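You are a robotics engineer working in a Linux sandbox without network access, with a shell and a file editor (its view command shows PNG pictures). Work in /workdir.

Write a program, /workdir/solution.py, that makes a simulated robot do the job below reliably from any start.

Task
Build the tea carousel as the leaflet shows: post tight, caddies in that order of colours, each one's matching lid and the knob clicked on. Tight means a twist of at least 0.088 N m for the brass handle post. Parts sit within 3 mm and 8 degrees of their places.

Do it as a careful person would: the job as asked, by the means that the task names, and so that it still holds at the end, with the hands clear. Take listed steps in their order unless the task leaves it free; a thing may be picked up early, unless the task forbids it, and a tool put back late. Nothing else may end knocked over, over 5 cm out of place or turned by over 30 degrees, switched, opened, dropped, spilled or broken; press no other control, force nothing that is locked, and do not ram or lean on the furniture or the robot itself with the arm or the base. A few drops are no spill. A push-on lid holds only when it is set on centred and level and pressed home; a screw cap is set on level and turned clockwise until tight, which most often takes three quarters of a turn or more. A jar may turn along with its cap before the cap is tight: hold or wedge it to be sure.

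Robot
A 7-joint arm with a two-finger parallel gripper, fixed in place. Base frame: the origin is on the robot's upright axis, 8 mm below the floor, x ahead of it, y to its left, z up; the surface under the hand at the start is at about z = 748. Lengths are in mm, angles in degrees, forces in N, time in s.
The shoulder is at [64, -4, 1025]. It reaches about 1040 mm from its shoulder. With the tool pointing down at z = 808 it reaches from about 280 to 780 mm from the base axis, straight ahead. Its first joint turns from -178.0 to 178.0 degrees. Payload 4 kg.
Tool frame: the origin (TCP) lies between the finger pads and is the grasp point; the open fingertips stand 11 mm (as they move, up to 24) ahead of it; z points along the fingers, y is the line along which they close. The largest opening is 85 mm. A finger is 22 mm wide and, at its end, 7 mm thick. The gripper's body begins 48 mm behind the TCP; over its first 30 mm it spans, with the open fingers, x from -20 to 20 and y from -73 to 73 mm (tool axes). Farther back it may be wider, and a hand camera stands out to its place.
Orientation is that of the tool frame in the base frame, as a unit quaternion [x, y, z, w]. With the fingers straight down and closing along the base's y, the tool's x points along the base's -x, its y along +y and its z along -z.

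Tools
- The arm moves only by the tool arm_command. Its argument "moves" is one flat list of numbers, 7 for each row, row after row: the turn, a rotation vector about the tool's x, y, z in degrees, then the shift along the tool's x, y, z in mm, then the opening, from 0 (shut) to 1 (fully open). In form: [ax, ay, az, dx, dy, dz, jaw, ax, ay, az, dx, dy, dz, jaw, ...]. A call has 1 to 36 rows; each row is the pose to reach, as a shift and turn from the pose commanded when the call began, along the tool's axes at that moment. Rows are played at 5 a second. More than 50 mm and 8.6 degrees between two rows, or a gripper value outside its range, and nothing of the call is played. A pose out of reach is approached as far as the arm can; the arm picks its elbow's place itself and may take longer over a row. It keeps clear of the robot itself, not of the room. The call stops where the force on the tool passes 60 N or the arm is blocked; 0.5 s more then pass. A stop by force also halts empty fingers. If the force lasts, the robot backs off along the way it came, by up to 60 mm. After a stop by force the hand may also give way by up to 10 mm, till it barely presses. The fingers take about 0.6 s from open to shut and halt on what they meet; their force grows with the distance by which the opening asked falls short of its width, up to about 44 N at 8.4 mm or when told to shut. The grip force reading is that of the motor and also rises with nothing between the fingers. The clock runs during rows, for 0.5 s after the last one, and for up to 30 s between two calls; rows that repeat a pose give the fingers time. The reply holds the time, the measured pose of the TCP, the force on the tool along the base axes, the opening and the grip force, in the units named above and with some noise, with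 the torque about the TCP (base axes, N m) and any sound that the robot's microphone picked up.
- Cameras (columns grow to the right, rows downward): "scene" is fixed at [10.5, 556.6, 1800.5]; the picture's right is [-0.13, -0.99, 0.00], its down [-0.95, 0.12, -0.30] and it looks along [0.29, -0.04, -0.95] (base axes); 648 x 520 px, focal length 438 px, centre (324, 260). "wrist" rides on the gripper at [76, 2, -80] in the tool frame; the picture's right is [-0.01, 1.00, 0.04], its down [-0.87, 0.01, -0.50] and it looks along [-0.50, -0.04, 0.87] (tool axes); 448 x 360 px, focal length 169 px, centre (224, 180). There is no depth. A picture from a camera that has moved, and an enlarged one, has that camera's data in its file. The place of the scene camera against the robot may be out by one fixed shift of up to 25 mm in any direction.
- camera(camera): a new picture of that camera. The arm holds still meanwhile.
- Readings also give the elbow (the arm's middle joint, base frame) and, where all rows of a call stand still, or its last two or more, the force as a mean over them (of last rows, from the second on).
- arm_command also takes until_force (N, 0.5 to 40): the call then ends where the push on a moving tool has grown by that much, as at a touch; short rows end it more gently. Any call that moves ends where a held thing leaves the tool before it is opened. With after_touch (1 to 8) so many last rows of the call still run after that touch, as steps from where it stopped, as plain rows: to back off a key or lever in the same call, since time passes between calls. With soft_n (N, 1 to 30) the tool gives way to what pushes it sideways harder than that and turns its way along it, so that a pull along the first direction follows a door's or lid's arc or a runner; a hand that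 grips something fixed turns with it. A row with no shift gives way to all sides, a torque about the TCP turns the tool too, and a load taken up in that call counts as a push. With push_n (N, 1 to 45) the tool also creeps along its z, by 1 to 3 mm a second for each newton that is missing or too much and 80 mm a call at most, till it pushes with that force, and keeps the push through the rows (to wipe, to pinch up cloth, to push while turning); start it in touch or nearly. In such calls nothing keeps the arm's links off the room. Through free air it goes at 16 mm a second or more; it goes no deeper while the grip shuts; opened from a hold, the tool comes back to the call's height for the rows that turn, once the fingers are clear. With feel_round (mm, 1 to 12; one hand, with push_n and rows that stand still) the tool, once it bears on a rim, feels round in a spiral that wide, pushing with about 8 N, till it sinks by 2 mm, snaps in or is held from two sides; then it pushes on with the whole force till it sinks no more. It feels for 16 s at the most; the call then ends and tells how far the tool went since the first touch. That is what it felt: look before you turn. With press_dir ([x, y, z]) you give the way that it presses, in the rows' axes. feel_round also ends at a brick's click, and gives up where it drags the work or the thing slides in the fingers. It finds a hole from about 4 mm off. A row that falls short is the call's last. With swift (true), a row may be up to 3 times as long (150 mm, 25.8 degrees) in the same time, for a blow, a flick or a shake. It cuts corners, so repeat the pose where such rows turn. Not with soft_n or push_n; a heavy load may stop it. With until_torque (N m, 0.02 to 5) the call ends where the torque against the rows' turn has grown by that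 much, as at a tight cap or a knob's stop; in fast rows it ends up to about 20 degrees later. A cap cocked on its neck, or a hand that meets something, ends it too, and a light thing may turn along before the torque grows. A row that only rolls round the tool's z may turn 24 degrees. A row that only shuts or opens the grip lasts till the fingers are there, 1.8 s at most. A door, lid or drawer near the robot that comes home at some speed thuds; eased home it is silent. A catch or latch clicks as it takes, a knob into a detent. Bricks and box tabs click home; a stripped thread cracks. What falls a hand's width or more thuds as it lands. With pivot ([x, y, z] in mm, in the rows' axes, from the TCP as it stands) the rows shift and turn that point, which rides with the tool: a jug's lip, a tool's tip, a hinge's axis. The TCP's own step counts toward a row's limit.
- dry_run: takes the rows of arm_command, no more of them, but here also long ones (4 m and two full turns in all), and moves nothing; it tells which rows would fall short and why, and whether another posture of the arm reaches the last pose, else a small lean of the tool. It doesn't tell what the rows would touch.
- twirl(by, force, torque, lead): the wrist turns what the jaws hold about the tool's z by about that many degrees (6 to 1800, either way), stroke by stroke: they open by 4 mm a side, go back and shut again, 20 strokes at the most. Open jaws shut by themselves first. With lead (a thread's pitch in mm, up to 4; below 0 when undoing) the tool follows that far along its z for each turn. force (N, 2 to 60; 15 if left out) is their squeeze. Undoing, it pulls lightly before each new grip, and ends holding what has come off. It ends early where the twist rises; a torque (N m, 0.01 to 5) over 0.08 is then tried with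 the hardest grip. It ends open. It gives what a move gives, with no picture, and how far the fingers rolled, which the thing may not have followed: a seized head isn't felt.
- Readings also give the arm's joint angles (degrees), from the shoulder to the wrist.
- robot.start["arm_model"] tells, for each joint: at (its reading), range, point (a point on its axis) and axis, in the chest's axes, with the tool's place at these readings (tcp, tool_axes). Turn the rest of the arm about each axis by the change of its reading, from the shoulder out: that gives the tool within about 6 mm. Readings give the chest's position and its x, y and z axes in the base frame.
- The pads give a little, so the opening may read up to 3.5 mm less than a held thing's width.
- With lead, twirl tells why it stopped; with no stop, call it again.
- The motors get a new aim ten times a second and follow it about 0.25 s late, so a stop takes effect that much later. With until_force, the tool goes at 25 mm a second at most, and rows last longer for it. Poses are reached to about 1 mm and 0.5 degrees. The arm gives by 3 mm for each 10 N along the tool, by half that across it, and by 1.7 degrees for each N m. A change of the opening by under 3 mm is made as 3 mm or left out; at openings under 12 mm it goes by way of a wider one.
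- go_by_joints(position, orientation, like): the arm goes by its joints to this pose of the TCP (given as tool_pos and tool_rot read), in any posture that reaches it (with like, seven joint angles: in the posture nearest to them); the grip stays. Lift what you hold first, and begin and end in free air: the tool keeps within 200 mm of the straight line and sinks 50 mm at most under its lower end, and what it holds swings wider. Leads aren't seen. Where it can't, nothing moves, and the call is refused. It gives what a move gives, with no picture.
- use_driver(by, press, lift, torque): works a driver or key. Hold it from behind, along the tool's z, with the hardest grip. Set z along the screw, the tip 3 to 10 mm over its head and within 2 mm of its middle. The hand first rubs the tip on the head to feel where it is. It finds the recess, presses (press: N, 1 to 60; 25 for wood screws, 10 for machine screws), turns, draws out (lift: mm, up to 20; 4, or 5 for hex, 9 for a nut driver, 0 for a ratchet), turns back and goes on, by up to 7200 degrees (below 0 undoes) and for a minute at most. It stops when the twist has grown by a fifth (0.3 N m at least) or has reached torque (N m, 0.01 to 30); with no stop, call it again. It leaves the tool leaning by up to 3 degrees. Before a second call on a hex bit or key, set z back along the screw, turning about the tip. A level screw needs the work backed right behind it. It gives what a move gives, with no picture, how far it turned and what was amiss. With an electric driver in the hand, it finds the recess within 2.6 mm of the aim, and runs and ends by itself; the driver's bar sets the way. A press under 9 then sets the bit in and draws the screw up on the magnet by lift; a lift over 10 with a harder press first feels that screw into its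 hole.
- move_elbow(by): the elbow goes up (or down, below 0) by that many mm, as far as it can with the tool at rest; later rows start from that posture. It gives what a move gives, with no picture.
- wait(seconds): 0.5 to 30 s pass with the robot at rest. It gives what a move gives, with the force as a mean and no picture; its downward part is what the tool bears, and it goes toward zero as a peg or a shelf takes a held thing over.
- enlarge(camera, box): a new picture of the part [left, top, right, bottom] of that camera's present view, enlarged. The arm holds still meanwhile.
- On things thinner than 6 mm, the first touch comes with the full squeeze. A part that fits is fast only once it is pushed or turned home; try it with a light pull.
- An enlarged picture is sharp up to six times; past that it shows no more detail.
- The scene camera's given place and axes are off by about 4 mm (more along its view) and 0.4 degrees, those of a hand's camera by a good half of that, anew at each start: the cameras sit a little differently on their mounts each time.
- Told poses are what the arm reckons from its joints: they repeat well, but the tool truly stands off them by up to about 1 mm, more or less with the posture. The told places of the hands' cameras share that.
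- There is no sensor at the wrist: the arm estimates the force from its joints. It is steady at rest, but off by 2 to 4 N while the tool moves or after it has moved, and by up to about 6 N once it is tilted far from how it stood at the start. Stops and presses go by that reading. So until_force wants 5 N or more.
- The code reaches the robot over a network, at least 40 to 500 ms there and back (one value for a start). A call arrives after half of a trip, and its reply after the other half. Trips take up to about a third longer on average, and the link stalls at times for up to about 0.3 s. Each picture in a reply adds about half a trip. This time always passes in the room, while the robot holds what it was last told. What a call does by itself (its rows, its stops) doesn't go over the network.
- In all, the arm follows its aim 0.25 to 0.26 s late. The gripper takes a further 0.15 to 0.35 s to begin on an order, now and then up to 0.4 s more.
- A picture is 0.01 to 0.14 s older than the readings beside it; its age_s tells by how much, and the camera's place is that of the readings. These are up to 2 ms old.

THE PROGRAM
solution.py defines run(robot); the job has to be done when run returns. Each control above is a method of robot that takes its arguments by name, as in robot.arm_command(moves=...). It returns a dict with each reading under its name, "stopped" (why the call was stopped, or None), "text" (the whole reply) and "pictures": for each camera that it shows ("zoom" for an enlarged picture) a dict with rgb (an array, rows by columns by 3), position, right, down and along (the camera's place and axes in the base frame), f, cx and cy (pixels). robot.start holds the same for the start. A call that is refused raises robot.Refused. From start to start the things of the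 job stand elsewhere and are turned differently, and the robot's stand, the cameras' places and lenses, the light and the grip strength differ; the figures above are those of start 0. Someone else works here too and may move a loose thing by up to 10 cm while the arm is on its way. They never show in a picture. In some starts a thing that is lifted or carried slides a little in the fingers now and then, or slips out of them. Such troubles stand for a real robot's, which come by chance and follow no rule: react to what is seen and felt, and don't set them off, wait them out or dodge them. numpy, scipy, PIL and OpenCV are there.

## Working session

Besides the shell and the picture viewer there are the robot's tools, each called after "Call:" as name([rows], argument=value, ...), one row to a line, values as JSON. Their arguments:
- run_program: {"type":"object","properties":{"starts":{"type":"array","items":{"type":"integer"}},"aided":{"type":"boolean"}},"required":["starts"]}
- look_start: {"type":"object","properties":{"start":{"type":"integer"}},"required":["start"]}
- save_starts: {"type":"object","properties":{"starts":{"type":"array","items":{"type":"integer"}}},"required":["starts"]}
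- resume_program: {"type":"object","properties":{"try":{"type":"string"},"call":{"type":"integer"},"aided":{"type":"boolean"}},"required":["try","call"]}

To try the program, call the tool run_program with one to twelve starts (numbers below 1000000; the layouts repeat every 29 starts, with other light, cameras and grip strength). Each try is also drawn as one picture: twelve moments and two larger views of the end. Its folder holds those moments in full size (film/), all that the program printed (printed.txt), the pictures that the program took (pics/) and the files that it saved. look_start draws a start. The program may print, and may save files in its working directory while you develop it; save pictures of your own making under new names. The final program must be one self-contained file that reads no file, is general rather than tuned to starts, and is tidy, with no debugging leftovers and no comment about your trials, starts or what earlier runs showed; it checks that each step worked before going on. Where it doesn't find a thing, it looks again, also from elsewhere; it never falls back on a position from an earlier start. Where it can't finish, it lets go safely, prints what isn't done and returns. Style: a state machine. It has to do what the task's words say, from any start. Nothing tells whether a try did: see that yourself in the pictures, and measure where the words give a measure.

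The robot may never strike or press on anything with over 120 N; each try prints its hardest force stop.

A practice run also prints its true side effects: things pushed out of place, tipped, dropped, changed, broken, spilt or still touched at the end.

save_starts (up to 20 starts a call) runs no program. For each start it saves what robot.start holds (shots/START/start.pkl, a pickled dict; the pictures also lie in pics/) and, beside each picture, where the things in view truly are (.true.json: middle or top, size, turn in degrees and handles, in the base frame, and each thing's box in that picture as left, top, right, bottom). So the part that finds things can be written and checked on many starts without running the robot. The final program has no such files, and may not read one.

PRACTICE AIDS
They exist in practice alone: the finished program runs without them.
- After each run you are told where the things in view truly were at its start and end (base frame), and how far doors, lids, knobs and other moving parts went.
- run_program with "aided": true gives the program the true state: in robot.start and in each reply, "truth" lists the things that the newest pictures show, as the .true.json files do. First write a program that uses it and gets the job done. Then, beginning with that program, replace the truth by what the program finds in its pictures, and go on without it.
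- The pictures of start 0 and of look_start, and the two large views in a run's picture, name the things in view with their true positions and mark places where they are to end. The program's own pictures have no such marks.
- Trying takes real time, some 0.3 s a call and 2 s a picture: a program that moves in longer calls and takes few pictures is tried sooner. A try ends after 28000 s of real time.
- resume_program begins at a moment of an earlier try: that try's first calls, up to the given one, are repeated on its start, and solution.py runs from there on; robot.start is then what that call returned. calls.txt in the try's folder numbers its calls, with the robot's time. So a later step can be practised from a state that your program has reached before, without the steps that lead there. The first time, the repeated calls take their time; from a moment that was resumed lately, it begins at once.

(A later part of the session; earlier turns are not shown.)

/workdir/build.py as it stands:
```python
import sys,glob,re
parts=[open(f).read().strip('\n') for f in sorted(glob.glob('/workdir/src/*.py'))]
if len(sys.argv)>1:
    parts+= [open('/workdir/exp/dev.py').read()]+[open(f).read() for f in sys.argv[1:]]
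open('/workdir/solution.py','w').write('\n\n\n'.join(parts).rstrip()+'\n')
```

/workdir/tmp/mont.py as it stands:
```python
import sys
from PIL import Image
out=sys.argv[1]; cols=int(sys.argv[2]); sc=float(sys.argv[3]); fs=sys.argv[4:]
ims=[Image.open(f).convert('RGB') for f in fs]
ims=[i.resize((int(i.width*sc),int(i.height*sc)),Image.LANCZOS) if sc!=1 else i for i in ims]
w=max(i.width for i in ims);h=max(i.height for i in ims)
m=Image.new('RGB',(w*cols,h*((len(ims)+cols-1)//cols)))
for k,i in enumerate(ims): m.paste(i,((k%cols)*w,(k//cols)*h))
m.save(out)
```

Call:
run_program(starts=[26,27,28,54,75,79,81,149,153,160])

```text
start 26: the program ran to its end; ended at 1875 s after 857 calls; force stops 0; side effects: none; picture: runs/040_start26/film.png
truly, at the start (base frame, mm): marble carousel foot middle [240.0, 656.0, 786.0], turned -63.0 degrees; steel bearing middle [-107.0, 760.0, 744.0], turned 83.0 degrees; wooden turntable middle [87.0, 824.0, 763.0], turned 131.0 degrees; red tea caddy middle [563.0, 420.0, 763.0], turned 106.0 degrees; yellow tea caddy middle [351.0, 487.0, 772.0], turned -177.0 degrees; green tea caddy middle [466.0, 387.0, 763.0], turned -171.0 degrees; blue tea caddy middle [252.0, 367.0, 772.0], turned -108.0 degrees; white tea caddy middle [442.0, 499.0, 772.0], turned 90.0 degrees; black tea caddy middle [423.0, 694.0, 754.0], turned -47.0 degrees; brass handle post middle [133.0, 571.0, 752.0], turned -89.0 degrees; wooden knob middle [-16.0, 651.0, 756.0], turned -50.0 degrees; red caddy lid middle [418.0, 320.0, 739.0], turned -67.0 degrees; yellow caddy lid middle [356.0, 234.0, 739.0], turned 132.0 degrees; green caddy lid middle [255.0, 461.0, 748.0], turned -37.0 degrees; blue caddy lid middle [412.0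, 575.0, 748.0], turned 56.0 degrees; white caddy lid middle [300.0, 556.0, 748.0], turned 134.0 degrees
truly, at the end (base frame, mm): wooden turntable middle [240.0, 660.0, 793.0], turned 4.0 degrees; red tea caddy middle [306.0, 664.0, 810.0], turned -53.0 degrees; yellow tea caddy middle [270.0, 720.0, 810.0], turned -147.0 degrees; green tea caddy middle [203.0, 716.0, 810.0], turned 114.0 degrees; blue tea caddy middle [174.0, 655.0, 810.0], turned -92.0 degrees; white tea caddy middle [211.0, 600.0, 810.0], turned -128.0 degrees; black tea caddy middle [277.0, 605.0, 810.0], turned 55.0 degrees; brass handle post middle [239.0, 660.0, 861.0], turned -34.0 degrees; wooden knob middle [239.0, 660.0, 910.0], turned -140.0 degrees; red caddy lid middle [306.0, 664.0, 840.0], turned 148.0 degrees; yellow caddy lid middle [270.0, 720.0, 840.0], turned 47.0 degrees; green caddy lid middle [203.0, 716.0, 840.0], turned 58.0 degrees; blue caddy lid middle [174.0, 655.0, 840.0], turned -132.0 degrees; white caddy lid middle [211.0, 600.0, 840.0], turned 142.0 degrees; black caddy lid middle [277.0, 605.0, 840.0], turned 178.0 degrees; tea carousel board middle [205.0, 630.0, 735.0], turned -49.0 degrees
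Colours, clockwise from above: green, yellow, red, black, white, blue
Setback in LIFT (post): the post slipped out of the fingers
The post took a twist of 0.41 N m.
The carousel is built.

start 27: the program ran to its end; ended at 1968 s after 837 calls; force stops 0; side effects: none; picture: runs/040_start27/film.png
truly, at the start (base frame, mm): marble carousel foot middle [344.0, 600.0, 787.0], turned -44.0 degrees; steel bearing middle [95.0, 710.0, 749.0], turned 53.0 degrees; wooden turntable middle [236.0, 796.0, 767.0], turned -122.0 degrees; blue tea caddy middle [583.0, 303.0, 765.0], turned -175.0 degrees; yellow tea caddy middle [481.0, 575.0, 774.0], turned -169.0 degrees; red tea caddy middle [512.0, 437.0, 774.0], turned -21.0 degrees; green tea caddy middle [414.0, 405.0, 774.0], turned -97.0 degrees; white tea caddy middle [500.0, 249.0, 765.0], turned 117.0 degrees; black tea caddy middle [370.0, 490.0, 774.0], turned 133.0 degrees; brass handle post middle [453.0, 693.0, 756.0], turned 1.0 degrees; wooden knob middle [415.0, 790.0, 752.0], turned 156.0 degrees; blue caddy lid middle [408.0, 316.0, 753.0], turned 52.0 degrees; yellow caddy lid middle [239.0, 492.0, 753.0], turned -113.0 degrees; red caddy lid middle [361.0, 431.0, 753.0], turned 33.0 degrees; green caddy lid middle [372.0, 361.0, 753.0], turned 45.0 degrees; white caddy lid middle [503.0, 345.0, 753.0], turned 118.0 degrees
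truly, at the end (base frame, mm): wooden turntable middle [344.0, 607.0, 793.0], turned -79.0 degrees; blue tea caddy middle [400.0, 588.0, 809.0], turned 179.0 degrees; yellow tea caddy middle [388.0, 645.0, 809.0], turned 39.0 degrees; red tea caddy middle [333.0, 665.0, 809.0], turned -58.0 degrees; green tea caddy middle [287.0, 626.0, 809.0], turned 63.0 degrees; white tea caddy middle [299.0, 568.0, 809.0], turned -11.0 degrees; black tea caddy middle [355.0, 549.0, 809.0], turned 114.0 degrees; brass handle post middle [343.0, 607.0, 853.0], turned 64.0 degrees; wooden knob middle [343.0, 607.0, 897.0], turned 0.0 degrees; blue caddy lid middle [400.0, 588.0, 835.0], turned -128.0 degrees; yellow caddy lid middle [388.0, 645.0, 835.0], turned -7.0 degrees; red caddy lid middle [333.0, 665.0, 835.0], turned 46.0 degrees; green caddy lid middle [287.0, 626.0, 835.0], turned -138.0 degrees; white caddy lid middle [299.0, 568.0, 835.0], turned 147.0 degrees; black caddy lid middle [355.0, 549.0, 835.0], turned -26.0 degrees; tea carousel board middle [340.0, 603.0, 741.0], turned -50.0 degrees
Colours, clockwise from above: red, yellow, blue, black, white, green
The post took a twist of 0.38 N m.
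The carousel is built.

start 28: the program ran to its end; ended at 386 s after 169 calls; force stops 0; side effects: none; picture: runs/040_start28/film.png
truly, at the start (base frame, mm): marble carousel foot middle [200.0, 526.0, 790.0], turned -58.0 degrees; steel bearing middle [-129.0, 668.0, 752.0], turned -144.0 degrees; wooden turntable middle [44.0, 709.0, 770.0], turned 82.0 degrees; green tea caddy middle [305.0, 195.0, 773.0], turned 136.0 degrees; yellow tea caddy middle [259.0, 273.0, 778.0], turned 15.0 degrees; red tea caddy middle [351.0, 588.0, 778.0], turned 130.0 degrees; blue tea caddy middle [526.0, 429.0, 778.0], turned -119.0 degrees; white tea caddy middle [375.0, 422.0, 778.0], turned -67.0 degrees; black tea caddy middle [399.0, 510.0, 778.0], turned 79.0 degrees; brass handle post middle [5.0, 521.0, 760.0], turned -49.0 degrees; wooden knob middle [278.0, 636.0, 764.0], turned 0.0 degrees; green caddy lid middle [254.0, 401.0, 756.0], turned -154.0 degrees; yellow caddy lid middle [540.0, 323.0, 747.0], turned -110.0 degrees; red caddy lid middle [440.0, 468.0, 756.0], turned 129.0 degrees; blue caddy lid middle [135.0, 383.0, 756.0], turned -111.0 degrees; white caddy lid middle [423.0, 183.0, 747.0], turned -17.0 degrees
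truly, at the end (base frame, mm): marble carousel foot middle [199.0, 525.0, 790.0], turned -58.0 degrees; wooden turntable middle [198.0, 525.0, 797.0], turned 8.0 degrees; green tea caddy middle [305.0, 195.0, 773.0], turned 136.0 degrees; yellow tea caddy middle [259.0, 273.0, 778.0], turned 15.0 degrees; red tea caddy middle [351.0, 588.0, 778.0], turned 130.0 degrees; blue tea caddy middle [526.0, 429.0, 778.0], turned -119.0 degrees; white tea caddy middle [375.0, 422.0, 778.0], turned -67.0 degrees; black tea caddy middle [399.0, 510.0, 778.0], turned 79.0 degrees; brass handle post middle [-59.0, 646.0, 760.0], turned 86.0 degrees; wooden knob middle [278.0, 636.0, 764.0], turned 0.0 degrees; green caddy lid middle [254.0, 401.0, 756.0], turned -154.0 degrees; yellow caddy lid middle [540.0, 323.0, 747.0], turned -110.0 degrees; red caddy lid middle [440.0, 468.0, 756.0], turned 129.0 degrees; blue caddy lid middle [135.0, 383.0, 756.0], turned -111.0 degrees; white caddy lid middle [423.0, 183.0, 747.0], turned -17.0 degrees; black caddy lid middle [187.0, 358.0, 756.0], turned 93.0 degrees
Colours, clockwise from above: red, yellow, green, black, white, blue
Setback in PUT_ASIDE (post): the arm fell short of its aim
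Setback in RECOVER (post): row 1 steps farther than a row can; nothing moved
Setback in RECOVER (post): the arm fell short of its aim
Setback in RECOVER (post): the arm fell short of its aim
Setback in RECOVER (post): the arm fell short of its aim
Setback in RECOVER (post): the arm fell short of its aim
Setback in RECOVER (post): the arm fell short of its aim
Setback in RECOVER (post): the arm fell short of its aim
Setback in RECOVER (post): the arm fell short of its aim
Setback in RECOVER (post): the arm fell short of its aim
Not done: post, knob, red caddy, yellow caddy, green caddy, black caddy, white caddy, blue caddy, red lid, yellow lid, green lid, black lid, white lid, blue lid

start 54: the program ran to its end; ended at 1656 s after 798 calls; force stops 0; side effects: none; picture: runs/040_start54/film.png
truly, at the start (base frame, mm): marble carousel foot middle [310.0, 664.0, 787.0], turned -59.0 degrees; steel bearing middle [-11.0, 787.0, 749.0], turned 65.0 degrees; wooden turntable middle [191.0, 819.0, 766.0], turned 8.0 degrees; blue tea caddy middle [456.0, 572.0, 774.0], turned -162.0 degrees; yellow tea caddy middle [519.0, 504.0, 774.0], turned -134.0 degrees; green tea caddy middle [568.0, 344.0, 765.0], turned -32.0 degrees; red tea caddy middle [502.0, 417.0, 774.0], turned 179.0 degrees; white tea caddy middle [438.0, 485.0, 774.0], turned 139.0 degrees; black tea caddy middle [406.0, 727.0, 774.0], turned 138.0 degrees; brass handle post middle [98.0, 608.0, 747.0], turned -128.0 degrees; wooden knob middle [151.0, 635.0, 760.0], turned -88.0 degrees; blue caddy lid middle [326.0, 442.0, 752.0], turned -83.0 degrees; yellow caddy lid middle [367.0, 317.0, 752.0], turned -116.0 degrees; green caddy lid middle [373.0, 482.0, 752.0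], turned -144.0 degrees; red caddy lid middle [385.0, 406.0, 752.0], turned -65.0 degrees; white caddy lid middle [656.0, 426.0, 744.0], turned 19.0 degrees
truly, at the end (base frame, mm): wooden turntable middle [298.0, 635.0, 794.0], turned 52.0 degrees; blue tea caddy middle [359.0, 626.0, 810.0], turned -142.0 degrees; yellow tea caddy middle [336.0, 683.0, 810.0], turned -177.0 degrees; green tea caddy middle [276.0, 693.0, 810.0], turned -164.0 degrees; red tea caddy middle [238.0, 644.0, 810.0], turned -120.0 degrees; white tea caddy middle [261.0, 587.0, 810.0], turned -18.0 degrees; black tea caddy middle [322.0, 578.0, 810.0], turned 160.0 degrees; brass handle post middle [298.0, 635.0, 856.0], turned -99.0 degrees; wooden knob middle [298.0, 635.0, 901.0], turned -70.0 degrees; blue caddy lid middle [359.0, 626.0, 837.0], turned -104.0 degrees; yellow caddy lid middle [336.0, 683.0, 837.0], turned 57.0 degrees; green caddy lid middle [276.0, 693.0, 837.0], turned -91.0 degrees; red caddy lid middle [238.0, 644.0, 837.0], turned 109.0 degrees; white caddy lid middle [261.0, 587.0, 837.0], turned -138.0 degrees; black caddy lid middle [322.0, 578.0, 837.0], turned -20.0 degrees; tea carousel board middle [304.0, 625.0, 740.0], turned -51.0 degrees
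Colours, clockwise from above: green, yellow, blue, black, white, red
Setback in PICK (post): the fingers met something beside the post
Setback in PICK (post): the fingers met something beside the post
The post took a twist of 0.30 N m.
The carousel is built.

start 75: the program ran to its end; ended at 1367 s after 643 calls; force stops 0; side effects: none; picture: runs/040_start75/film.png
truly, at the start (base frame, mm): marble carousel foot middle [242.0, 549.0, 784.0], turned -30.0 degrees; steel bearing middle [-42.0, 642.0, 744.0], turned -8.0 degrees; wooden turntable middle [110.0, 712.0, 762.0], turned -25.0 degrees; blue tea caddy middle [338.0, 266.0, 771.0], turned -54.0 degrees; yellow tea caddy middle [423.0, 292.0, 771.0], turned -167.0 degrees; green tea caddy middle [502.0, 444.0, 771.0], turned 95.0 degrees; red tea caddy middle [324.0, 659.0, 771.0], turned -155.0 degrees; white tea caddy middle [468.0, 366.0, 771.0], turned 140.0 degrees; black tea caddy middle [583.0, 339.0, 767.0], turned -155.0 degrees; brass handle post middle [-2.0, 554.0, 748.0], turned -82.0 degrees; wooden knob middle [292.0, 699.0, 756.0], turned -109.0 degrees; blue caddy lid middle [416.0, 401.0, 748.0], turned 53.0 degrees; yellow caddy lid middle [220.0, 377.0, 748.0], turned 94.0 degrees; green caddy lid middle [275.0, 305.0, 748.0], turned -114.0 degrees; red caddy lid middle [395.0, 573.0, 748.0], turned -142.0 degrees; white caddy lid middle [456.0, 257.0, 748.0], turned 135.0 degrees
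truly, at the end (base frame, mm): wooden turntable middle [243.0, 552.0, 791.0], turned -45.0 degrees; blue tea caddy middle [289.0, 508.0, 807.0], turned -68.0 degrees; yellow tea caddy middle [305.0, 569.0, 807.0], turned 102.0 degrees; green tea caddy middle [259.0, 614.0, 807.0], turned -55.0 degrees; red tea caddy middle [198.0, 598.0, 807.0], turned 116.0 degrees; white tea caddy middle [182.0, 536.0, 807.0], turned -25.0 degrees; black tea caddy middle [226.0, 492.0, 807.0], turned -80.0 degrees; brass handle post middle [243.0, 553.0, 856.0], turned 176.0 degrees; wooden knob middle [243.0, 553.0, 902.0], turned 89.0 degrees; blue caddy lid middle [289.0, 508.0, 836.0], turned 95.0 degrees; yellow caddy lid middle [305.0, 569.0, 836.0], turned 32.0 degrees; green caddy lid middle [260.0, 614.0, 837.0], turned -39.0 degrees; red caddy lid middle [198.0, 598.0, 836.0], turned -157.0 degrees; white caddy lid middle [182.0, 536.0, 836.0], turned 46.0 degrees; black caddy lid middle [226.0, 492.0, 836.0], turned -122.0 degrees; tea carousel board middle [248.0, 532.0, 736.0], turned -48.0 degrees
Colours, clockwise from above: green, yellow, blue, black, white, red
The post took a twist of 0.49 N m.
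The carousel is built.

start 79: the program ran to its end; ended at 6219 s after 1250 calls; force stops 0; side effects: none; picture: runs/040_start79/film.png
truly, at the start (base frame, mm): marble carousel foot middle [237.0, 556.0, 791.0], turned -40.0 degrees; steel bearing middle [-69.0, 653.0, 754.0], turned 162.0 degrees; wooden turntable middle [98.0, 734.0, 771.0], turned 38.0 degrees; green tea caddy middle [534.0, 283.0, 770.0], turned -27.0 degrees; yellow tea caddy middle [250.0, 380.0, 778.0], turned 8.0 degrees; blue tea caddy middle [334.0, 392.0, 778.0], turned -149.0 degrees; red tea caddy middle [378.0, 515.0, 778.0], turned -6.0 degrees; white tea caddy middle [209.0, 338.0, 778.0], turned -136.0 degrees; black tea caddy middle [458.0, 460.0, 778.0], turned 159.0 degrees; brass handle post middle [1.0, 556.0, 761.0], turned 81.0 degrees; wooden knob middle [101.0, 528.0, 765.0], turned 70.0 degrees; green caddy lid middle [164.0, 381.0, 757.0], turned 179.0 degrees; yellow caddy lid middle [370.0, 165.0, 753.0], turned 65.0 degrees; blue caddy lid middle [64.0, 457.0, 756.0], turned 55.0 degrees; red caddy lid middle [403.0, 247.0, 757.0], turned 97.0 degrees; white caddy lid middle [302.0, 267.0, 757.0], turned 103.0 degrees
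truly, at the end (base frame, mm): marble carousel foot middle [237.0, 556.0, 791.0], turned -40.0 degrees; wooden turntable middle [98.0, 734.0, 771.0], turned 38.0 degrees; green tea caddy middle [534.0, 283.0, 770.0], turned -27.0 degrees; yellow tea caddy middle [250.0, 380.0, 778.0], turned 8.0 degrees; blue tea caddy middle [334.0, 392.0, 778.0], turned -149.0 degrees; red tea caddy middle [378.0, 515.0, 778.0], turned -6.0 degrees; white tea caddy middle [209.0, 338.0, 778.0], turned -136.0 degrees; black tea caddy middle [458.0, 460.0, 778.0], turned 159.0 degrees; brass handle post middle [1.0, 556.0, 761.0], turned 81.0 degrees; wooden knob middle [101.0, 528.0, 765.0], turned 70.0 degrees; green caddy lid middle [164.0, 381.0, 757.0], turned 179.0 degrees; yellow caddy lid middle [370.0, 165.0, 753.0], turned 65.0 degrees; blue caddy lid middle [64.0, 457.0, 756.0], turned 55.0 degrees; red caddy lid middle [403.0, 247.0, 757.0], turned 97.0 degrees; white caddy lid middle [302.0, 267.0, 757.0], turned 103.0 degrees; black caddy lid middle [582.0, 376.0, 755.0], turned -133.0 degrees
Setback in MEASURE (foot): the foot is not in sight
Setback in MEASURE (foot): the foot is not in sight
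Colours, clockwise from above: blue, yellow, green, black, white, red
Setback in SEARCH (bearing): the arm fell short of its aim
Setback in SEARCH (bearing): the arm fell short of its aim
Setback in SEARCH (bearing): the arm fell short of its aim
Setback in SEARCH (bearing): the arm fell short of its aim
Setback in SEARCH (bearing): the arm fell short of its aim
Setback in SEARCH (bearing): the arm fell short of its aim
Setback in SEARCH (bearing): the arm fell short of its aim
Setback in SEARCH (bearing): the arm fell short of its aim
Setback in SEARCH (bearing): the arm fell short of its aim
Setback in SEARCH (bearing): the arm fell short of its aim
Not done: bearing, turntable, post, knob, blue caddy, yellow caddy, green caddy, black caddy, white caddy, red caddy, blue lid, yellow lid, green lid, black lid, white lid, red lid

start 81: the program ran to its end; ended at 1874 s after 848 calls; force stops 0; side effects: none; picture: runs/040_start81/film.png
truly, at the start (base frame, mm): marble carousel foot middle [268.0, 579.0, 799.0], turned -44.0 degrees; steel bearing middle [-79.0, 772.0, 757.0], turned -172.0 degrees; wooden turntable middle [152.0, 785.0, 778.0], turned 179.0 degrees; green tea caddy middle [245.0, 382.0, 786.0], turned 80.0 degrees; yellow tea caddy middle [587.0, 360.0, 777.0], turned 108.0 degrees; blue tea caddy middle [366.0, 550.0, 786.0], turned 127.0 degrees; red tea caddy middle [404.0, 433.0, 786.0], turned 173.0 degrees; white tea caddy middle [331.0, 754.0, 769.0], turned 127.0 degrees; black tea caddy middle [465.0, 244.0, 777.0], turned 26.0 degrees; brass handle post middle [7.0, 647.0, 767.0], turned -72.0 degrees; wooden knob middle [66.0, 677.0, 772.0], turned 92.0 degrees; green caddy lid middle [114.0, 531.0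, 764.0], turned 150.0 degrees; yellow caddy lid middle [403.0, 192.0, 755.0], turned 111.0 degrees; blue caddy lid middle [159.0, 448.0, 764.0], turned 34.0 degrees; red caddy lid middle [481.0, 539.0, 762.0], turned 37.0 degrees; white caddy lid middle [521.0, 426.0, 764.0], turned 110.0 degrees
truly, at the end (base frame, mm): wooden turntable middle [268.0, 582.0, 805.0], turned 22.0 degrees; green tea caddy middle [316.0, 544.0, 821.0], turned -124.0 degrees; yellow tea caddy middle [325.0, 605.0, 821.0], turned 39.0 degrees; blue tea caddy middle [277.0, 643.0, 821.0], turned 103.0 degrees; red tea caddy middle [220.0, 620.0, 821.0], turned -151.0 degrees; white tea caddy middle [212.0, 560.0, 821.0], turned -106.0 degrees; black tea caddy middle [259.0, 521.0, 821.0], turned 149.0 degrees; brass handle post middle [268.0, 583.0, 867.0], turned 147.0 degrees; wooden knob middle [268.0, 583.0, 912.0], turned 133.0 degrees; green caddy lid middle [316.0, 544.0, 848.0], turned -65.0 degrees; yellow caddy lid middle [325.0, 605.0, 848.0], turned 1.0 degrees; blue caddy lid middle [277.0, 643.0, 848.0], turned -47.0 degrees; red caddy lid middle [220.0, 620.0, 848.0], turned 18.0 degrees; white caddy lid middle [212.0, 560.0, 848.0], turned -151.0 degrees; black caddy lid middle [259.0, 521.0, 848.0], turned 76.0 degrees; tea carousel board middle [245.0, 577.0, 752.0], turned -51.0 degrees
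Colours, clockwise from above: blue, yellow, green, black, white, red
Setback in PICK (blue caddy): the blue caddy is not where it was expected
Setback in SCREW (post): the post took a twist of only 0.03 N m
The post took a twist of 0.27 N m.
The carousel is built.

start 149: the program ran to its end; ended at 1959 s after 753 calls; force stops 0; side effects: none; picture: runs/040_start149/film.png
truly, at the start (base frame, mm): marble carousel foot middle [610.0, 368.0, 794.0], turned -12.0 degrees; steel bearing middle [355.0, 673.0, 753.0], turned -122.0 degrees; wooden turntable middle [553.0, 563.0, 772.0], turned 163.0 degrees; green tea caddy middle [528.0, 243.0, 780.0], turned -46.0 degrees; yellow tea caddy middle [670.0, 54.0, 780.0], turned -126.0 degrees; red tea caddy middle [602.0, 179.0, 780.0], turned -103.0 degrees; blue tea caddy middle [541.0, 128.0, 780.0], turned 98.0 degrees; white tea caddy middle [404.0, 266.0, 780.0], turned 28.0 degrees; black tea caddy middle [619.0, 248.0, 780.0], turned -132.0 degrees; brass handle post middle [334.0, 475.0, 757.0], turned -176.0 degrees; wooden knob middle [394.0, 475.0, 765.0], turned -17.0 degrees; green caddy lid middle [376.0, 330.0, 757.0], turned 68.0 degrees; yellow caddy lid middle [420.0, 33.0, 757.0], turned -117.0 degrees; red caddy lid middle [681.0, 9.0, 753.0], turned 13.0 degrees; blue caddy lid middle [391.0, -50.0, 748.0], turned -84.0 degrees; white caddy lid middle [547.0, -45.0, 748.0], turned -48.0 degrees
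truly, at the end (base frame, mm): wooden turntable middle [610.0, 370.0, 801.0], turned 70.0 degrees; green tea caddy middle [651.0, 320.0, 817.0], turned -45.0 degrees; yellow tea caddy middle [674.0, 380.0, 817.0], turned 29.0 degrees; red tea caddy middle [633.0, 429.0, 817.0], turned 170.0 degrees; blue tea caddy middle [569.0, 418.0, 817.0], turned -133.0 degrees; white tea caddy middle [547.0, 359.0, 817.0], turned -119.0 degrees; black tea caddy middle [588.0, 310.0, 817.0], turned 70.0 degrees; brass handle post middle [610.0, 370.0, 866.0], turned -15.0 degrees; wooden knob middle [610.0, 370.0, 913.0], turned -116.0 degrees; green caddy lid middle [651.0, 320.0, 846.0], turned 169.0 degrees; yellow caddy lid middle [674.0, 380.0, 846.0], turned -165.0 degrees; red caddy lid middle [633.0, 429.0, 846.0], turned -25.0 degrees; blue caddy lid middle [569.0, 418.0, 846.0], turned 152.0 degrees; white caddy lid middle [547.0, 359.0, 846.0], turned -155.0 degrees; black caddy lid middle [588.0, 310.0, 846.0], turned -46.0 degrees; tea carousel board middle [505.0, 352.0, 745.0], turned -87.0 degrees
Colours, clockwise from above: red, yellow, green, black, white, blue
The post took a twist of 0.41 N m.
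The carousel is built.

start 153: the program ran to its end; ended at 1949 s after 824 calls; force stops 0; side effects: none; picture: runs/040_start153/film.png
truly, at the start (base frame, mm): marble carousel foot middle [404.0, 528.0, 792.0], turned -67.0 degrees; steel bearing middle [124.0, 699.0, 753.0], turned 127.0 degrees; wooden turntable middle [282.0, 732.0, 771.0], turned -65.0 degrees; green tea caddy middle [524.0, 566.0, 779.0], turned 177.0 degrees; yellow tea caddy middle [460.0, 434.0, 779.0], turned -17.0 degrees; red tea caddy middle [692.0, 472.0, 762.0], turned 128.0 degrees; blue tea caddy middle [538.0, 120.0, 770.0], turned 169.0 degrees; white tea caddy middle [767.0, 290.0, 762.0], turned 40.0 degrees; black tea caddy middle [579.0, 353.0, 779.0], turned 98.0 degrees; brass handle post middle [341.0, 450.0, 761.0], turned -47.0 degrees; wooden knob middle [169.0, 626.0, 764.0], turned 50.0 degrees; green caddy lid middle [396.0, 281.0, 757.0], turned -166.0 degrees; yellow caddy lid middle [572.0, 468.0, 757.0], turned 176.0 degrees; red caddy lid middle [467.0, 172.0, 757.0], turned -166.0 degrees; blue caddy lid middle [339.0, 354.0, 757.0], turned -149.0 degrees; white caddy lid middle [644.0, 256.0, 755.0], turned -43.0 degrees
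truly, at the end (base frame, mm): wooden turntable middle [404.0, 530.0, 799.0], turned 20.0 degrees; green tea caddy middle [452.0, 489.0, 815.0], turned -94.0 degrees; yellow tea caddy middle [463.0, 551.0, 815.0], turned 39.0 degrees; red tea caddy middle [416.0, 592.0, 815.0], turned 84.0 degrees; blue tea caddy middle [356.0, 571.0, 815.0], turned -171.0 degrees; white tea caddy middle [344.0, 509.0, 815.0], turned -5.0 degrees; black tea caddy middle [392.0, 468.0, 815.0], turned 26.0 degrees; brass handle post middle [403.0, 530.0, 863.0], turned -76.0 degrees; wooden knob middle [403.0, 530.0, 909.0], turned -13.0 degrees; green caddy lid middle [452.0, 489.0, 844.0], turned 126.0 degrees; yellow caddy lid middle [463.0, 551.0, 844.0], turned 78.0 degrees; red caddy lid middle [416.0, 592.0, 844.0], turned -40.0 degrees; blue caddy lid middle [356.0, 571.0, 844.0], turned 8.0 degrees; white caddy lid middle [344.0, 509.0, 844.0], turned 156.0 degrees; black caddy lid middle [392.0, 468.0, 844.0], turned -17.0 degrees; tea carousel board middle [394.0, 513.0, 744.0], turned -52.0 degrees
Colours, clockwise from above: red, yellow, green, black, white, blue
The post took a twist of 0.31 N m.
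The carousel is built.

start 160: the program ran to its end; ended at 1741 s after 813 calls; force stops 0; side effects: none; picture: runs/040_start160/film.png
truly, at the start (base frame, mm): marble carousel foot middle [287.0, 666.0, 796.0], turned -51.0 degrees; steel bearing middle [23.0, 714.0, 754.0], turned -82.0 degrees; wooden turntable middle [151.0, 806.0, 774.0], turned -8.0 degrees; blue tea caddy middle [396.0, 454.0, 782.0], turned -139.0 degrees; yellow tea caddy middle [535.0, 336.0, 774.0], turned -137.0 degrees; red tea caddy middle [375.0, 583.0, 782.0], turned -94.0 degrees; green tea caddy middle [491.0, 263.0, 774.0], turned 77.0 degrees; white tea caddy middle [475.0, 619.0, 782.0], turned 72.0 degrees; black tea caddy middle [104.0, 536.0, 779.0], turned 18.0 degrees; brass handle post middle [187.0, 534.0, 763.0], turned 52.0 degrees; wooden knob middle [-19.0, 668.0, 767.0], turned -29.0 degrees; blue caddy lid middle [462.0, 384.0, 758.0], turned -6.0 degrees; yellow caddy lid middle [399.0, 319.0, 758.0], turned -59.0 degrees; red caddy lid middle [522.0, 506.0, 758.0], turned -21.0 degrees; green caddy lid middle [260.0, 486.0, 758.0], turned 50.0 degrees; white caddy lid middle [630.0, 420.0, 750.0], turned 135.0 degrees
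truly, at the end (base frame, mm): wooden turntable middle [278.0, 642.0, 804.0], turned -11.0 degrees; blue tea caddy middle [343.0, 630.0, 821.0], turned -79.0 degrees; yellow tea caddy middle [322.0, 693.0, 821.0], turned 130.0 degrees; red tea caddy middle [256.0, 706.0, 821.0], turned 35.0 degrees; green tea caddy middle [212.0, 654.0, 821.0], turned 168.0 degrees; white tea caddy middle [235.0, 591.0, 821.0], turned 0.0 degrees; black tea caddy middle [300.0, 579.0, 821.0], turned 40.0 degrees; brass handle post middle [277.0, 642.0, 872.0], turned -35.0 degrees; wooden knob middle [277.0, 642.0, 921.0], turned -105.0 degrees; blue caddy lid middle [343.0, 630.0, 851.0], turned -150.0 degrees; yellow caddy lid middle [322.0, 693.0, 851.0], turned -38.0 degrees; red caddy lid middle [256.0, 706.0, 851.0], turned -31.0 degrees; green caddy lid middle [212.0, 654.0, 851.0], turned -18.0 degrees; white caddy lid middle [235.0, 591.0, 851.0], turned -173.0 degrees; black caddy lid middle [300.0, 579.0, 851.0], turned -76.0 degrees; tea carousel board middle [265.0, 631.0, 746.0], turned -39.0 degrees
Colours, clockwise from above: red, yellow, blue, black, white, green
The post took a twist of 0.27 N m.
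Setback in PICK (red caddy): the red caddy is not where it was expected
The carousel is built.
```

```bash
cd /workdir; sed -n 118,169p runs/040_start28/calls.txt | awk '{printf "%s %s %s; ",$1,$2,substr($4,1,3)}'; python3 tmp/mont.py tmp/a.png 2 0.75 runs/040_start28/film.png runs/040_start79/film.png
```

```text
118 305.2 arm; 119 306.4 arm; 120 308.2 arm; 121 310.0 arm; 122 310.0 enl; 123 319.3 arm; 124 320.7 arm; 125 322.1 arm; 126 323.8 arm; 127 329.3 arm; 128 330.8 arm; 129 331.8 arm; 130 333.3 arm; 131 334.0 arm; 132 335.4 arm; 133 336.4 arm; 134 337.9 arm; 135 338.7 arm; 136 340.1 arm; 137 341.1 arm; 138 342.6 arm; 139 343.4 arm; 140 344.7 arm; 141 345.7 arm; 142 347.2 arm; 143 348.0 arm; 144 349.4 arm; 145 350.4 arm; 146 351.9 arm; 147 352.7 arm; 148 354.1 arm; 149 355.1 arm; 150 356.4 arm; 151 357.2 arm; 152 358.6 arm; 153 359.5 arm; 154 360.9 arm; 155 361.7 arm; 156 363.0 arm; 157 364.0 arm; 158 365.4 arm; 159 366.2 arm; 160 367.5 arm; 161 368.5 arm; 162 369.9 arm; 163 370.7 arm; 164 378.5 arm; 165 379.9 arm; 166 381.5 arm; 167 384.3 arm; 168 386.5 arm; 
```

View /workdir/tmp/a.png

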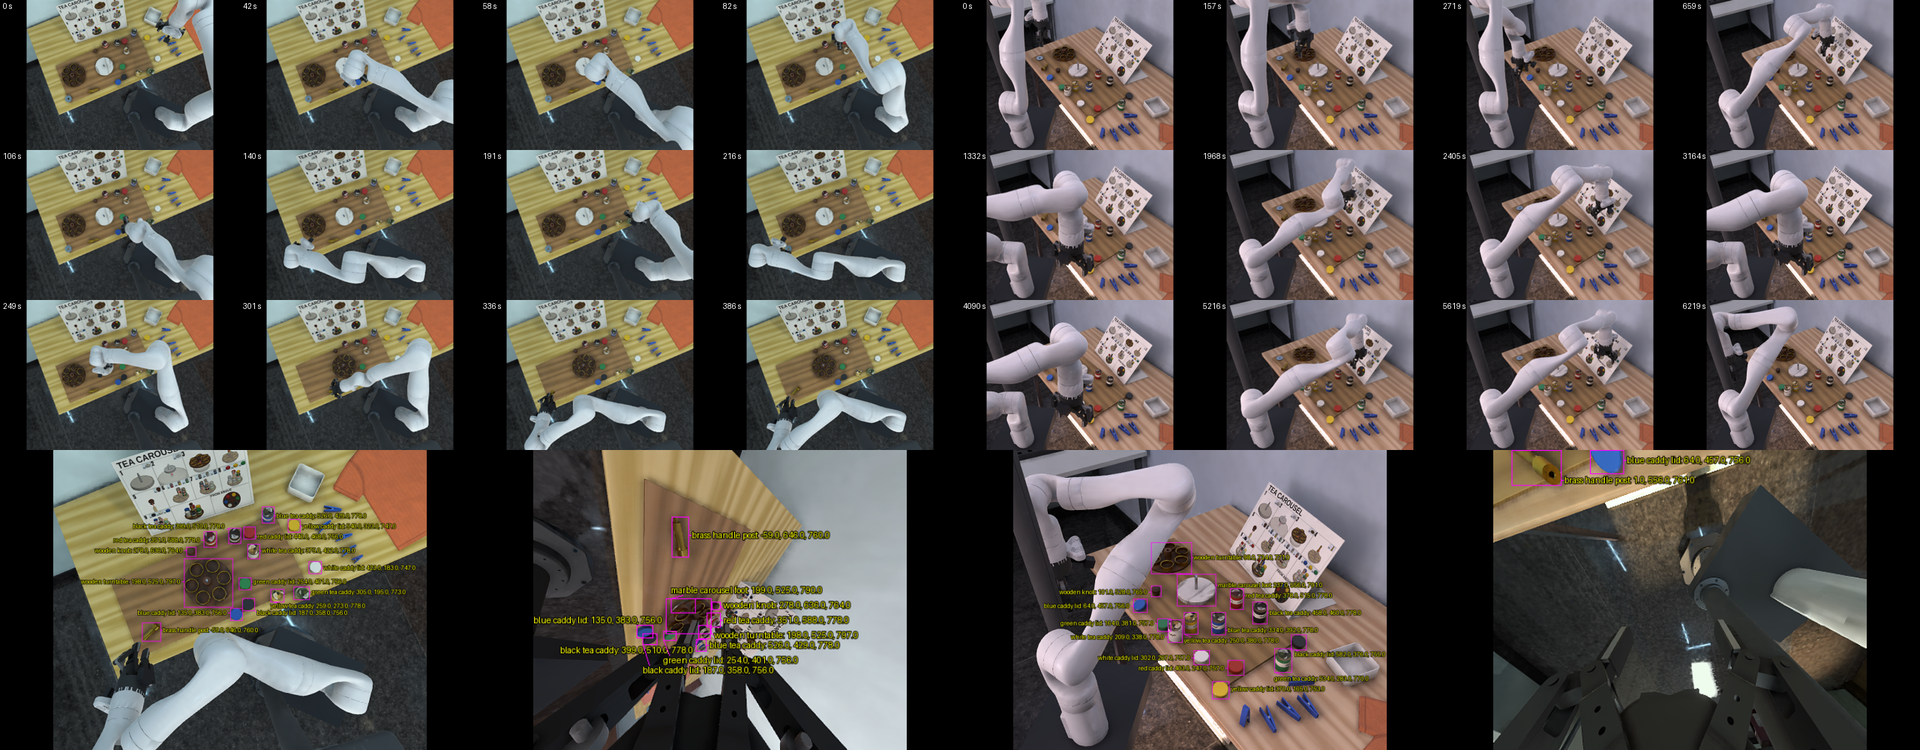

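```bash
cd /workdir && cp -r src tmp/src_040 && cat > exp/stop3.py <<'E'
def DEV_STOP(J,st): return sum(v for k,v in J.tries.items() if isinstance(k,str))>=3
E
python3 build.py exp/full.py exp/stop3.py
```

```text
(no output)
```

Call:
run_program(starts=[28,79], aided=true)

```text
start 28: the program ran to its end; ended at 1454 s after 692 calls; force stops 0; side effects: none; picture: runs/041_start28/film.png
truly, at the start (base frame, mm): marble carousel foot middle [200.0, 526.0, 790.0], turned -58.0 degrees; steel bearing middle [-129.0, 668.0, 752.0], turned -144.0 degrees; wooden turntable middle [44.0, 709.0, 770.0], turned 82.0 degrees; green tea caddy middle [305.0, 195.0, 773.0], turned 136.0 degrees; yellow tea caddy middle [259.0, 273.0, 778.0], turned 15.0 degrees; red tea caddy middle [351.0, 588.0, 778.0], turned 130.0 degrees; blue tea caddy middle [526.0, 429.0, 778.0], turned -119.0 degrees; white tea caddy middle [375.0, 422.0, 778.0], turned -67.0 degrees; black tea caddy middle [399.0, 510.0, 778.0], turned 79.0 degrees; brass handle post middle [5.0, 521.0, 760.0], turned -49.0 degrees; wooden knob middle [278.0, 636.0, 764.0], turned 0.0 degrees; green caddy lid middle [254.0, 401.0, 756.0], turned -154.0 degrees; yellow caddy lid middle [540.0, 323.0, 747.0], turned -110.0 degrees; red caddy lid middle [440.0, 468.0, 756.0], turned 129.0 degrees; blue caddy lid middle [135.0, 383.0, 756.0], turned -111.0 degrees; white caddy lid middle [423.0, 183.0, 747.0], turned -17.0 degrees
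truly, at the end (base frame, mm): wooden turntable middle [198.0, 530.0, 797.0], turned -104.0 degrees; green tea caddy middle [155.0, 573.0, 813.0], turned -177.0 degrees; yellow tea caddy middle [140.0, 514.0, 813.0], turned 46.0 degrees; red tea caddy middle [183.0, 472.0, 813.0], turned 12.0 degrees; blue tea caddy middle [241.0, 488.0, 813.0], turned 62.0 degrees; white tea caddy middle [255.0, 547.0, 813.0], turned 128.0 degrees; black tea caddy middle [213.0, 588.0, 813.0], turned 169.0 degrees; brass handle post middle [198.0, 530.0, 859.0], turned 38.0 degrees; wooden knob middle [198.0, 530.0, 903.0], turned -4.0 degrees; green caddy lid middle [155.0, 573.0, 840.0], turned 172.0 degrees; yellow caddy lid middle [140.0, 514.0, 840.0], turned 113.0 degrees; red caddy lid middle [183.0, 472.0, 840.0], turned -113.0 degrees; blue caddy lid middle [241.0, 488.0, 840.0], turned 81.0 degrees; white caddy lid middle [255.0, 547.0, 840.0], turned 25.0 degrees; black caddy lid middle [213.0, 588.0, 840.0], turned 179.0 degrees; tea carousel board middle [198.0, 529.0, 744.0], turned -42.0 degrees
Colours, clockwise from above: red, yellow, green, black, white, blue
The post took a twist of 0.35 N m.
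The carousel is built.

start 79: the program ran to its end; ended at 289 s after 88 calls; force stops 0; side effects: none; picture: runs/041_start79/film.png
truly, at the start (base frame, mm): marble carousel foot middle [237.0, 556.0, 791.0], turned -40.0 degrees; steel bearing middle [-69.0, 653.0, 754.0], turned 162.0 degrees; wooden turntable middle [98.0, 734.0, 771.0], turned 38.0 degrees; green tea caddy middle [534.0, 283.0, 770.0], turned -27.0 degrees; yellow tea caddy middle [250.0, 380.0, 778.0], turned 8.0 degrees; blue tea caddy middle [334.0, 392.0, 778.0], turned -149.0 degrees; red tea caddy middle [378.0, 515.0, 778.0], turned -6.0 degrees; white tea caddy middle [209.0, 338.0, 778.0], turned -136.0 degrees; black tea caddy middle [458.0, 460.0, 778.0], turned 159.0 degrees; brass handle post middle [1.0, 556.0, 761.0], turned 81.0 degrees; wooden knob middle [101.0, 528.0, 765.0], turned 70.0 degrees; green caddy lid middle [164.0, 381.0, 757.0], turned 179.0 degrees; yellow caddy lid middle [370.0, 165.0, 753.0], turned 65.0 degrees; blue caddy lid middle [64.0, 457.0, 756.0], turned 55.0 degrees; red caddy lid middle [403.0, 247.0, 757.0], turned 97.0 degrees; white caddy lid middle [302.0, 267.0, 757.0], turned 103.0 degrees
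truly, at the end (base frame, mm): marble carousel foot middle [237.0, 556.0, 791.0], turned -40.0 degrees; steel bearing middle [-69.0, 653.0, 754.0], turned 162.0 degrees; wooden turntable middle [98.0, 734.0, 771.0], turned 38.0 degrees; green tea caddy middle [534.0, 283.0, 770.0], turned -27.0 degrees; yellow tea caddy middle [250.0, 380.0, 778.0], turned 8.0 degrees; blue tea caddy middle [334.0, 392.0, 778.0], turned -149.0 degrees; red tea caddy middle [378.0, 515.0, 778.0], turned -6.0 degrees; white tea caddy middle [209.0, 338.0, 778.0], turned -136.0 degrees; black tea caddy middle [458.0, 460.0, 778.0], turned 159.0 degrees; brass handle post middle [1.0, 556.0, 761.0], turned 81.0 degrees; wooden knob middle [101.0, 528.0, 765.0], turned 70.0 degrees; green caddy lid middle [164.0, 381.0, 757.0], turned 179.0 degrees; yellow caddy lid middle [370.0, 165.0, 753.0], turned 65.0 degrees; blue caddy lid middle [64.0, 457.0, 756.0], turned 55.0 degrees; red caddy lid middle [403.0, 247.0, 757.0], turned 97.0 degrees; white caddy lid middle [302.0, 267.0, 757.0], turned 103.0 degrees
Setback in MEASURE (foot): the foot is not in sight
Setback in MEASURE (foot): the foot is not in sight
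Colours, clockwise from above: blue, yellow, green, black, white, red
Setback in SURVEY (leaflet): the arm fell short of its aim
Not done: bearing, turntable, post, knob, blue caddy, yellow caddy, green caddy, black caddy, white caddy, red caddy, blue lid, yellow lid, green lid, black lid, white lid, red lid
```

```bash
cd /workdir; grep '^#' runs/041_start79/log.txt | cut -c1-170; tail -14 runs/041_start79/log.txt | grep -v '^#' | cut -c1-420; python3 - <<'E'
import json,glob
for r in ('041_start79','038_start21','041_start28'):
    j=json.load(open(f'/workdir/runs/{r}/pics/000_scene.json')); print(r,j)
E
cat > exp/stuck.py <<'E'
def run(robot):
    print(robot.start['text'])
E
python3 build.py exp/stuck.py
```

```text
# STATE MEASURE foot n 1 t 0.0 real 0
# SETBACK MEASURE foot the foot is not in sight
# STATE RECOVER foot n 13 t 9.8 real 44
# STATE MEASURE foot n 16 t 44.3 real 60
# SETBACK MEASURE foot the foot is not in sight
# STATE RECOVER foot n 28 t 52.5 real 101
# STATE MEASURE foot n 31 t 87.0 real 117
# STATE READ foot n 61 t 173.2 real 231
# STATE SURVEY leaflet n 61 t 173.2 real 232
# id 63 g1.06 t0 -> black caddy [458.4, 461.4, 748.6] t0.4 q0.71 e333 d 16.5 | black tea caddy [0.4, 1.3, -0.9] t0
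# id 65 g1.02 t0 -> red caddy [378.5, 516.4, 748.7] t0.4 q0.74 e348 d 15.7 | red tea caddy [0.6, 1.2, -0.8] t0
# id 68 g0.99 t0 -> green caddy [535.1, 283.3, 740.4] t0.4 q0.77 e373 d 13.1 | green tea caddy [1.1, 0.1, -1.1] t0
# id 71 g0.42 t0 -> blue caddy [98.2, 441.8, 802.6] t143.1 q0.43 e39 d 27.4 | blue caddy lid [19.1, -7.1, 23.8] t20
# id 73 g0.43 t143 -> blue lid [65.3, 459.0, 747.0] t19.6 q0.74 e183 d 33.3 | blue caddy lid [-0.4, 0.2, -2.1] t20
# id 75 g0.74 t20 -> blue lid [65.9, 459.5, 747.4] t20.2 q0.60 e129 d 0.8 | blue caddy lid [0.2, 0.6, -1.7] t20
# id 78 g0.38 t0 -> red lid [403.8, 247.0, 748.7] t0.4 q0.77 e189 d 32.4 | red caddy lid [0.8, 0.0, -1.0] t0
# id 80 g0.36 t0 -> black lid [580.3, 377.4, 745.6] t16.4 q0.63 e141 d 34.4 | nothing
# id 82 g0.63 t16 -> black lid [580.2, 378.0, 745.8] t16.0 q0.63 e141 d 0.7 | nothing
# SETBACK SURVEY leaflet the arm fell short of its aim
# STATE RECOVER leaflet n 84 t 282.3 real 358
# STATE RETIRE leaflet n 84 t 282.3 real 358
# STATE REPORT leaflet n 88 t 288.9 real 362
# END real 362
81 arm_c {'moves': 17} t 276.5 p [590.7, 387.1, 855.5] F [-0.77, 1.17, -0.5] M [0.14, 0.15, 0.13] w 85.2 0.1 q [35, 58, -2, 48, 2, 74, -16] 
82 enlarge {'camera': 'wrist', 'box': [176.1, 142.98, 267.76, 216.64]}
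83 arm_c {'moves': 23} t 281.5 p [-0.8, 231.0, 873.6] F [-1.2, 2.0, -0.2] M [0.06, -0.12, 0.06] w 85.2 0.0 q [73, 11, -36, 136, 12, 36, -16] ["out of reach, approached as far as the arm can: row 16 (row 16: the arm would meet the robot's body; short by 34.0 mm and 4.0 degrees)"]
84 arm_c {'moves': 8} t 282.3 p [-0.6, 231.7, 873.4] F [-1.3, 2.1, -0.2] M [0.05, -0.18, 0.05] w 85.2 0.1 q [73, 11, -36, 136, 12, 35, -16] ["out of reach, approached as far as the arm can: row 1 (row 1: the arm would meet the robot's body; short by 15.0 mm and 2.0 degrees)"]
85 arm_c {'moves': 4} t 283.7 p [-0.5, 231.7, 873.4] F [-1.26, 2.07, -0.17] M [0.06, -0.17, 0.05] w 85.2 0.1 q [73, 11, -36, 136, 12, 35, -16] 
86 arm_c {'moves': 3} t 284.9 p [-0.5, 231.7, 873.4] F [-1.26, 2.05, -0.16] M [0.04, -0.17, 0.04] w 85.2 0.0 q [73, 11, -36, 136, 12, 35, -16] 
87 arm_c {'moves': 6} t 286.8 p [-0.9, 231.5, 896.1] F [-0.31, 0.77, -1.28] M [0.05, -0.06, -0.2] w 85.2 0.0 q [70, 7, -38, 134, 7, 41, -11] 
88 arm_c {'moves': 7} t 288.9 p [-0.5, 231.7, 1051.0] F [-1.28, 1.17, -0.51] M [-0.01, -0.09, -0.03] w 85.2 0.0 q [66, -10, -31, 113, -5, 76, 6] 
041_start79 {'position': [440.6, -497.2, 1677.4], 'right': [0.9858, 0.1677, 0.0], 'down': [0.1115, -0.6556, -0.7468], 'along': [-0.1252, 0.7362, -0.665], 'f': 714.3, 'cx': 324.0, 'cy': 260.0, 'age_s': 0.108}
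038_start21 {'position': [158.5, 312.1, 1797.8], 'right': [0.9169, -0.399, 0.0], 'down': [-0.3964, -0.9109, -0.1142], 'along': [0.0456, 0.1047, -0.9935], 'f': 469.3, 'cx': 324.0, 'cy': 260.0, 'age_s': 0.078}
041_start28 {'position': [103.5, 362.3, 1825.0], 'right': [0.4075, -0.9132, 0.0], 'down': [-0.9088, -0.4055, -0.0984], 'along': [0.0899, 0.0401, -0.9951], 'f': 497.0, 'cx': 324.0, 'cy': 260.0, 'age_s': 0.106}
```

Call:
resume_program(try="040_start28", call=123)

```text
start 28: the program ran to its end; ended at 319 s after 0 calls; force stops 0; side effects: tea post is still touched; picture: runs/042_start28/film.png
truly, at the start (base frame, mm): marble carousel foot middle [200.0, 526.0, 790.0], turned -58.0 degrees; steel bearing middle [-129.0, 668.0, 752.0], turned -144.0 degrees; wooden turntable middle [44.0, 709.0, 770.0], turned 82.0 degrees; green tea caddy middle [305.0, 195.0, 773.0], turned 136.0 degrees; yellow tea caddy middle [259.0, 273.0, 778.0], turned 15.0 degrees; red tea caddy middle [351.0, 588.0, 778.0], turned 130.0 degrees; blue tea caddy middle [526.0, 429.0, 778.0], turned -119.0 degrees; white tea caddy middle [375.0, 422.0, 778.0], turned -67.0 degrees; black tea caddy middle [399.0, 510.0, 778.0], turned 79.0 degrees; brass handle post middle [5.0, 521.0, 760.0], turned -49.0 degrees; wooden knob middle [278.0, 636.0, 764.0], turned 0.0 degrees; green caddy lid middle [254.0, 401.0, 756.0], turned -154.0 degrees; yellow caddy lid middle [540.0, 323.0, 747.0], turned -110.0 degrees; red caddy lid middle [440.0, 468.0, 756.0], turned 129.0 degrees; blue caddy lid middle [135.0, 383.0, 756.0], turned -111.0 degrees; white caddy lid middle [423.0, 183.0, 747.0], turned -17.0 degrees
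truly, at the end (base frame, mm): marble carousel foot middle [199.0, 525.0, 790.0], turned -58.0 degrees; wooden turntable middle [198.0, 525.0, 797.0], turned 8.0 degrees; green tea caddy middle [305.0, 195.0, 773.0], turned 136.0 degrees; yellow tea caddy middle [259.0, 273.0, 778.0], turned 15.0 degrees; red tea caddy middle [351.0, 588.0, 778.0], turned 130.0 degrees; blue tea caddy middle [526.0, 429.0, 778.0], turned -119.0 degrees; white tea caddy middle [375.0, 422.0, 778.0], turned -67.0 degrees; black tea caddy middle [399.0, 510.0, 778.0], turned 79.0 degrees; brass handle post middle [-78.0, 625.0, 874.0], turned -151.0 degrees; wooden knob middle [278.0, 636.0, 764.0], turned 0.0 degrees; green caddy lid middle [254.0, 401.0, 756.0], turned -154.0 degrees; yellow caddy lid middle [540.0, 323.0, 747.0], turned -110.0 degrees; red caddy lid middle [440.0, 468.0, 756.0], turned 129.0 degrees; blue caddy lid middle [135.0, 383.0, 756.0], turned -111.0 degrees; white caddy lid middle [423.0, 183.0, 747.0], turned -17.0 degrees; black caddy lid middle [187.0, 358.0, 756.0], turned 93.0 degrees
t: 319.3
tool_pos: [-95.9, 619.3, 879.7]
tool_rot: [0.902, 0.099, 0.414, -0.077]
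force: [0.2, -2.3, -0.6]
moment: [0.26, 0.06, 0.15]
gripper_width: 21.3
gripper_force: 73.3
joint angles: [108.1, 75.5, -59.0, 46.9, -84.0, -111.4, 48.5]
elbow: [-58.0, 389.0, 1134.9]
out of reach, approached as far as the arm can: row 29 (row 29: the arm would meet the robot's body; short by 5.0 mm and 4.0 degrees)
joints allow a turn about the tool's z of: [220.0, -120.0]
chest position: [0.1, 0.0, 1024.9]
chest axes: [[1.0, 0.0, 0.0], [0.0, 1.0, 0.0], [0.0, 0.0, 1.0]]
```

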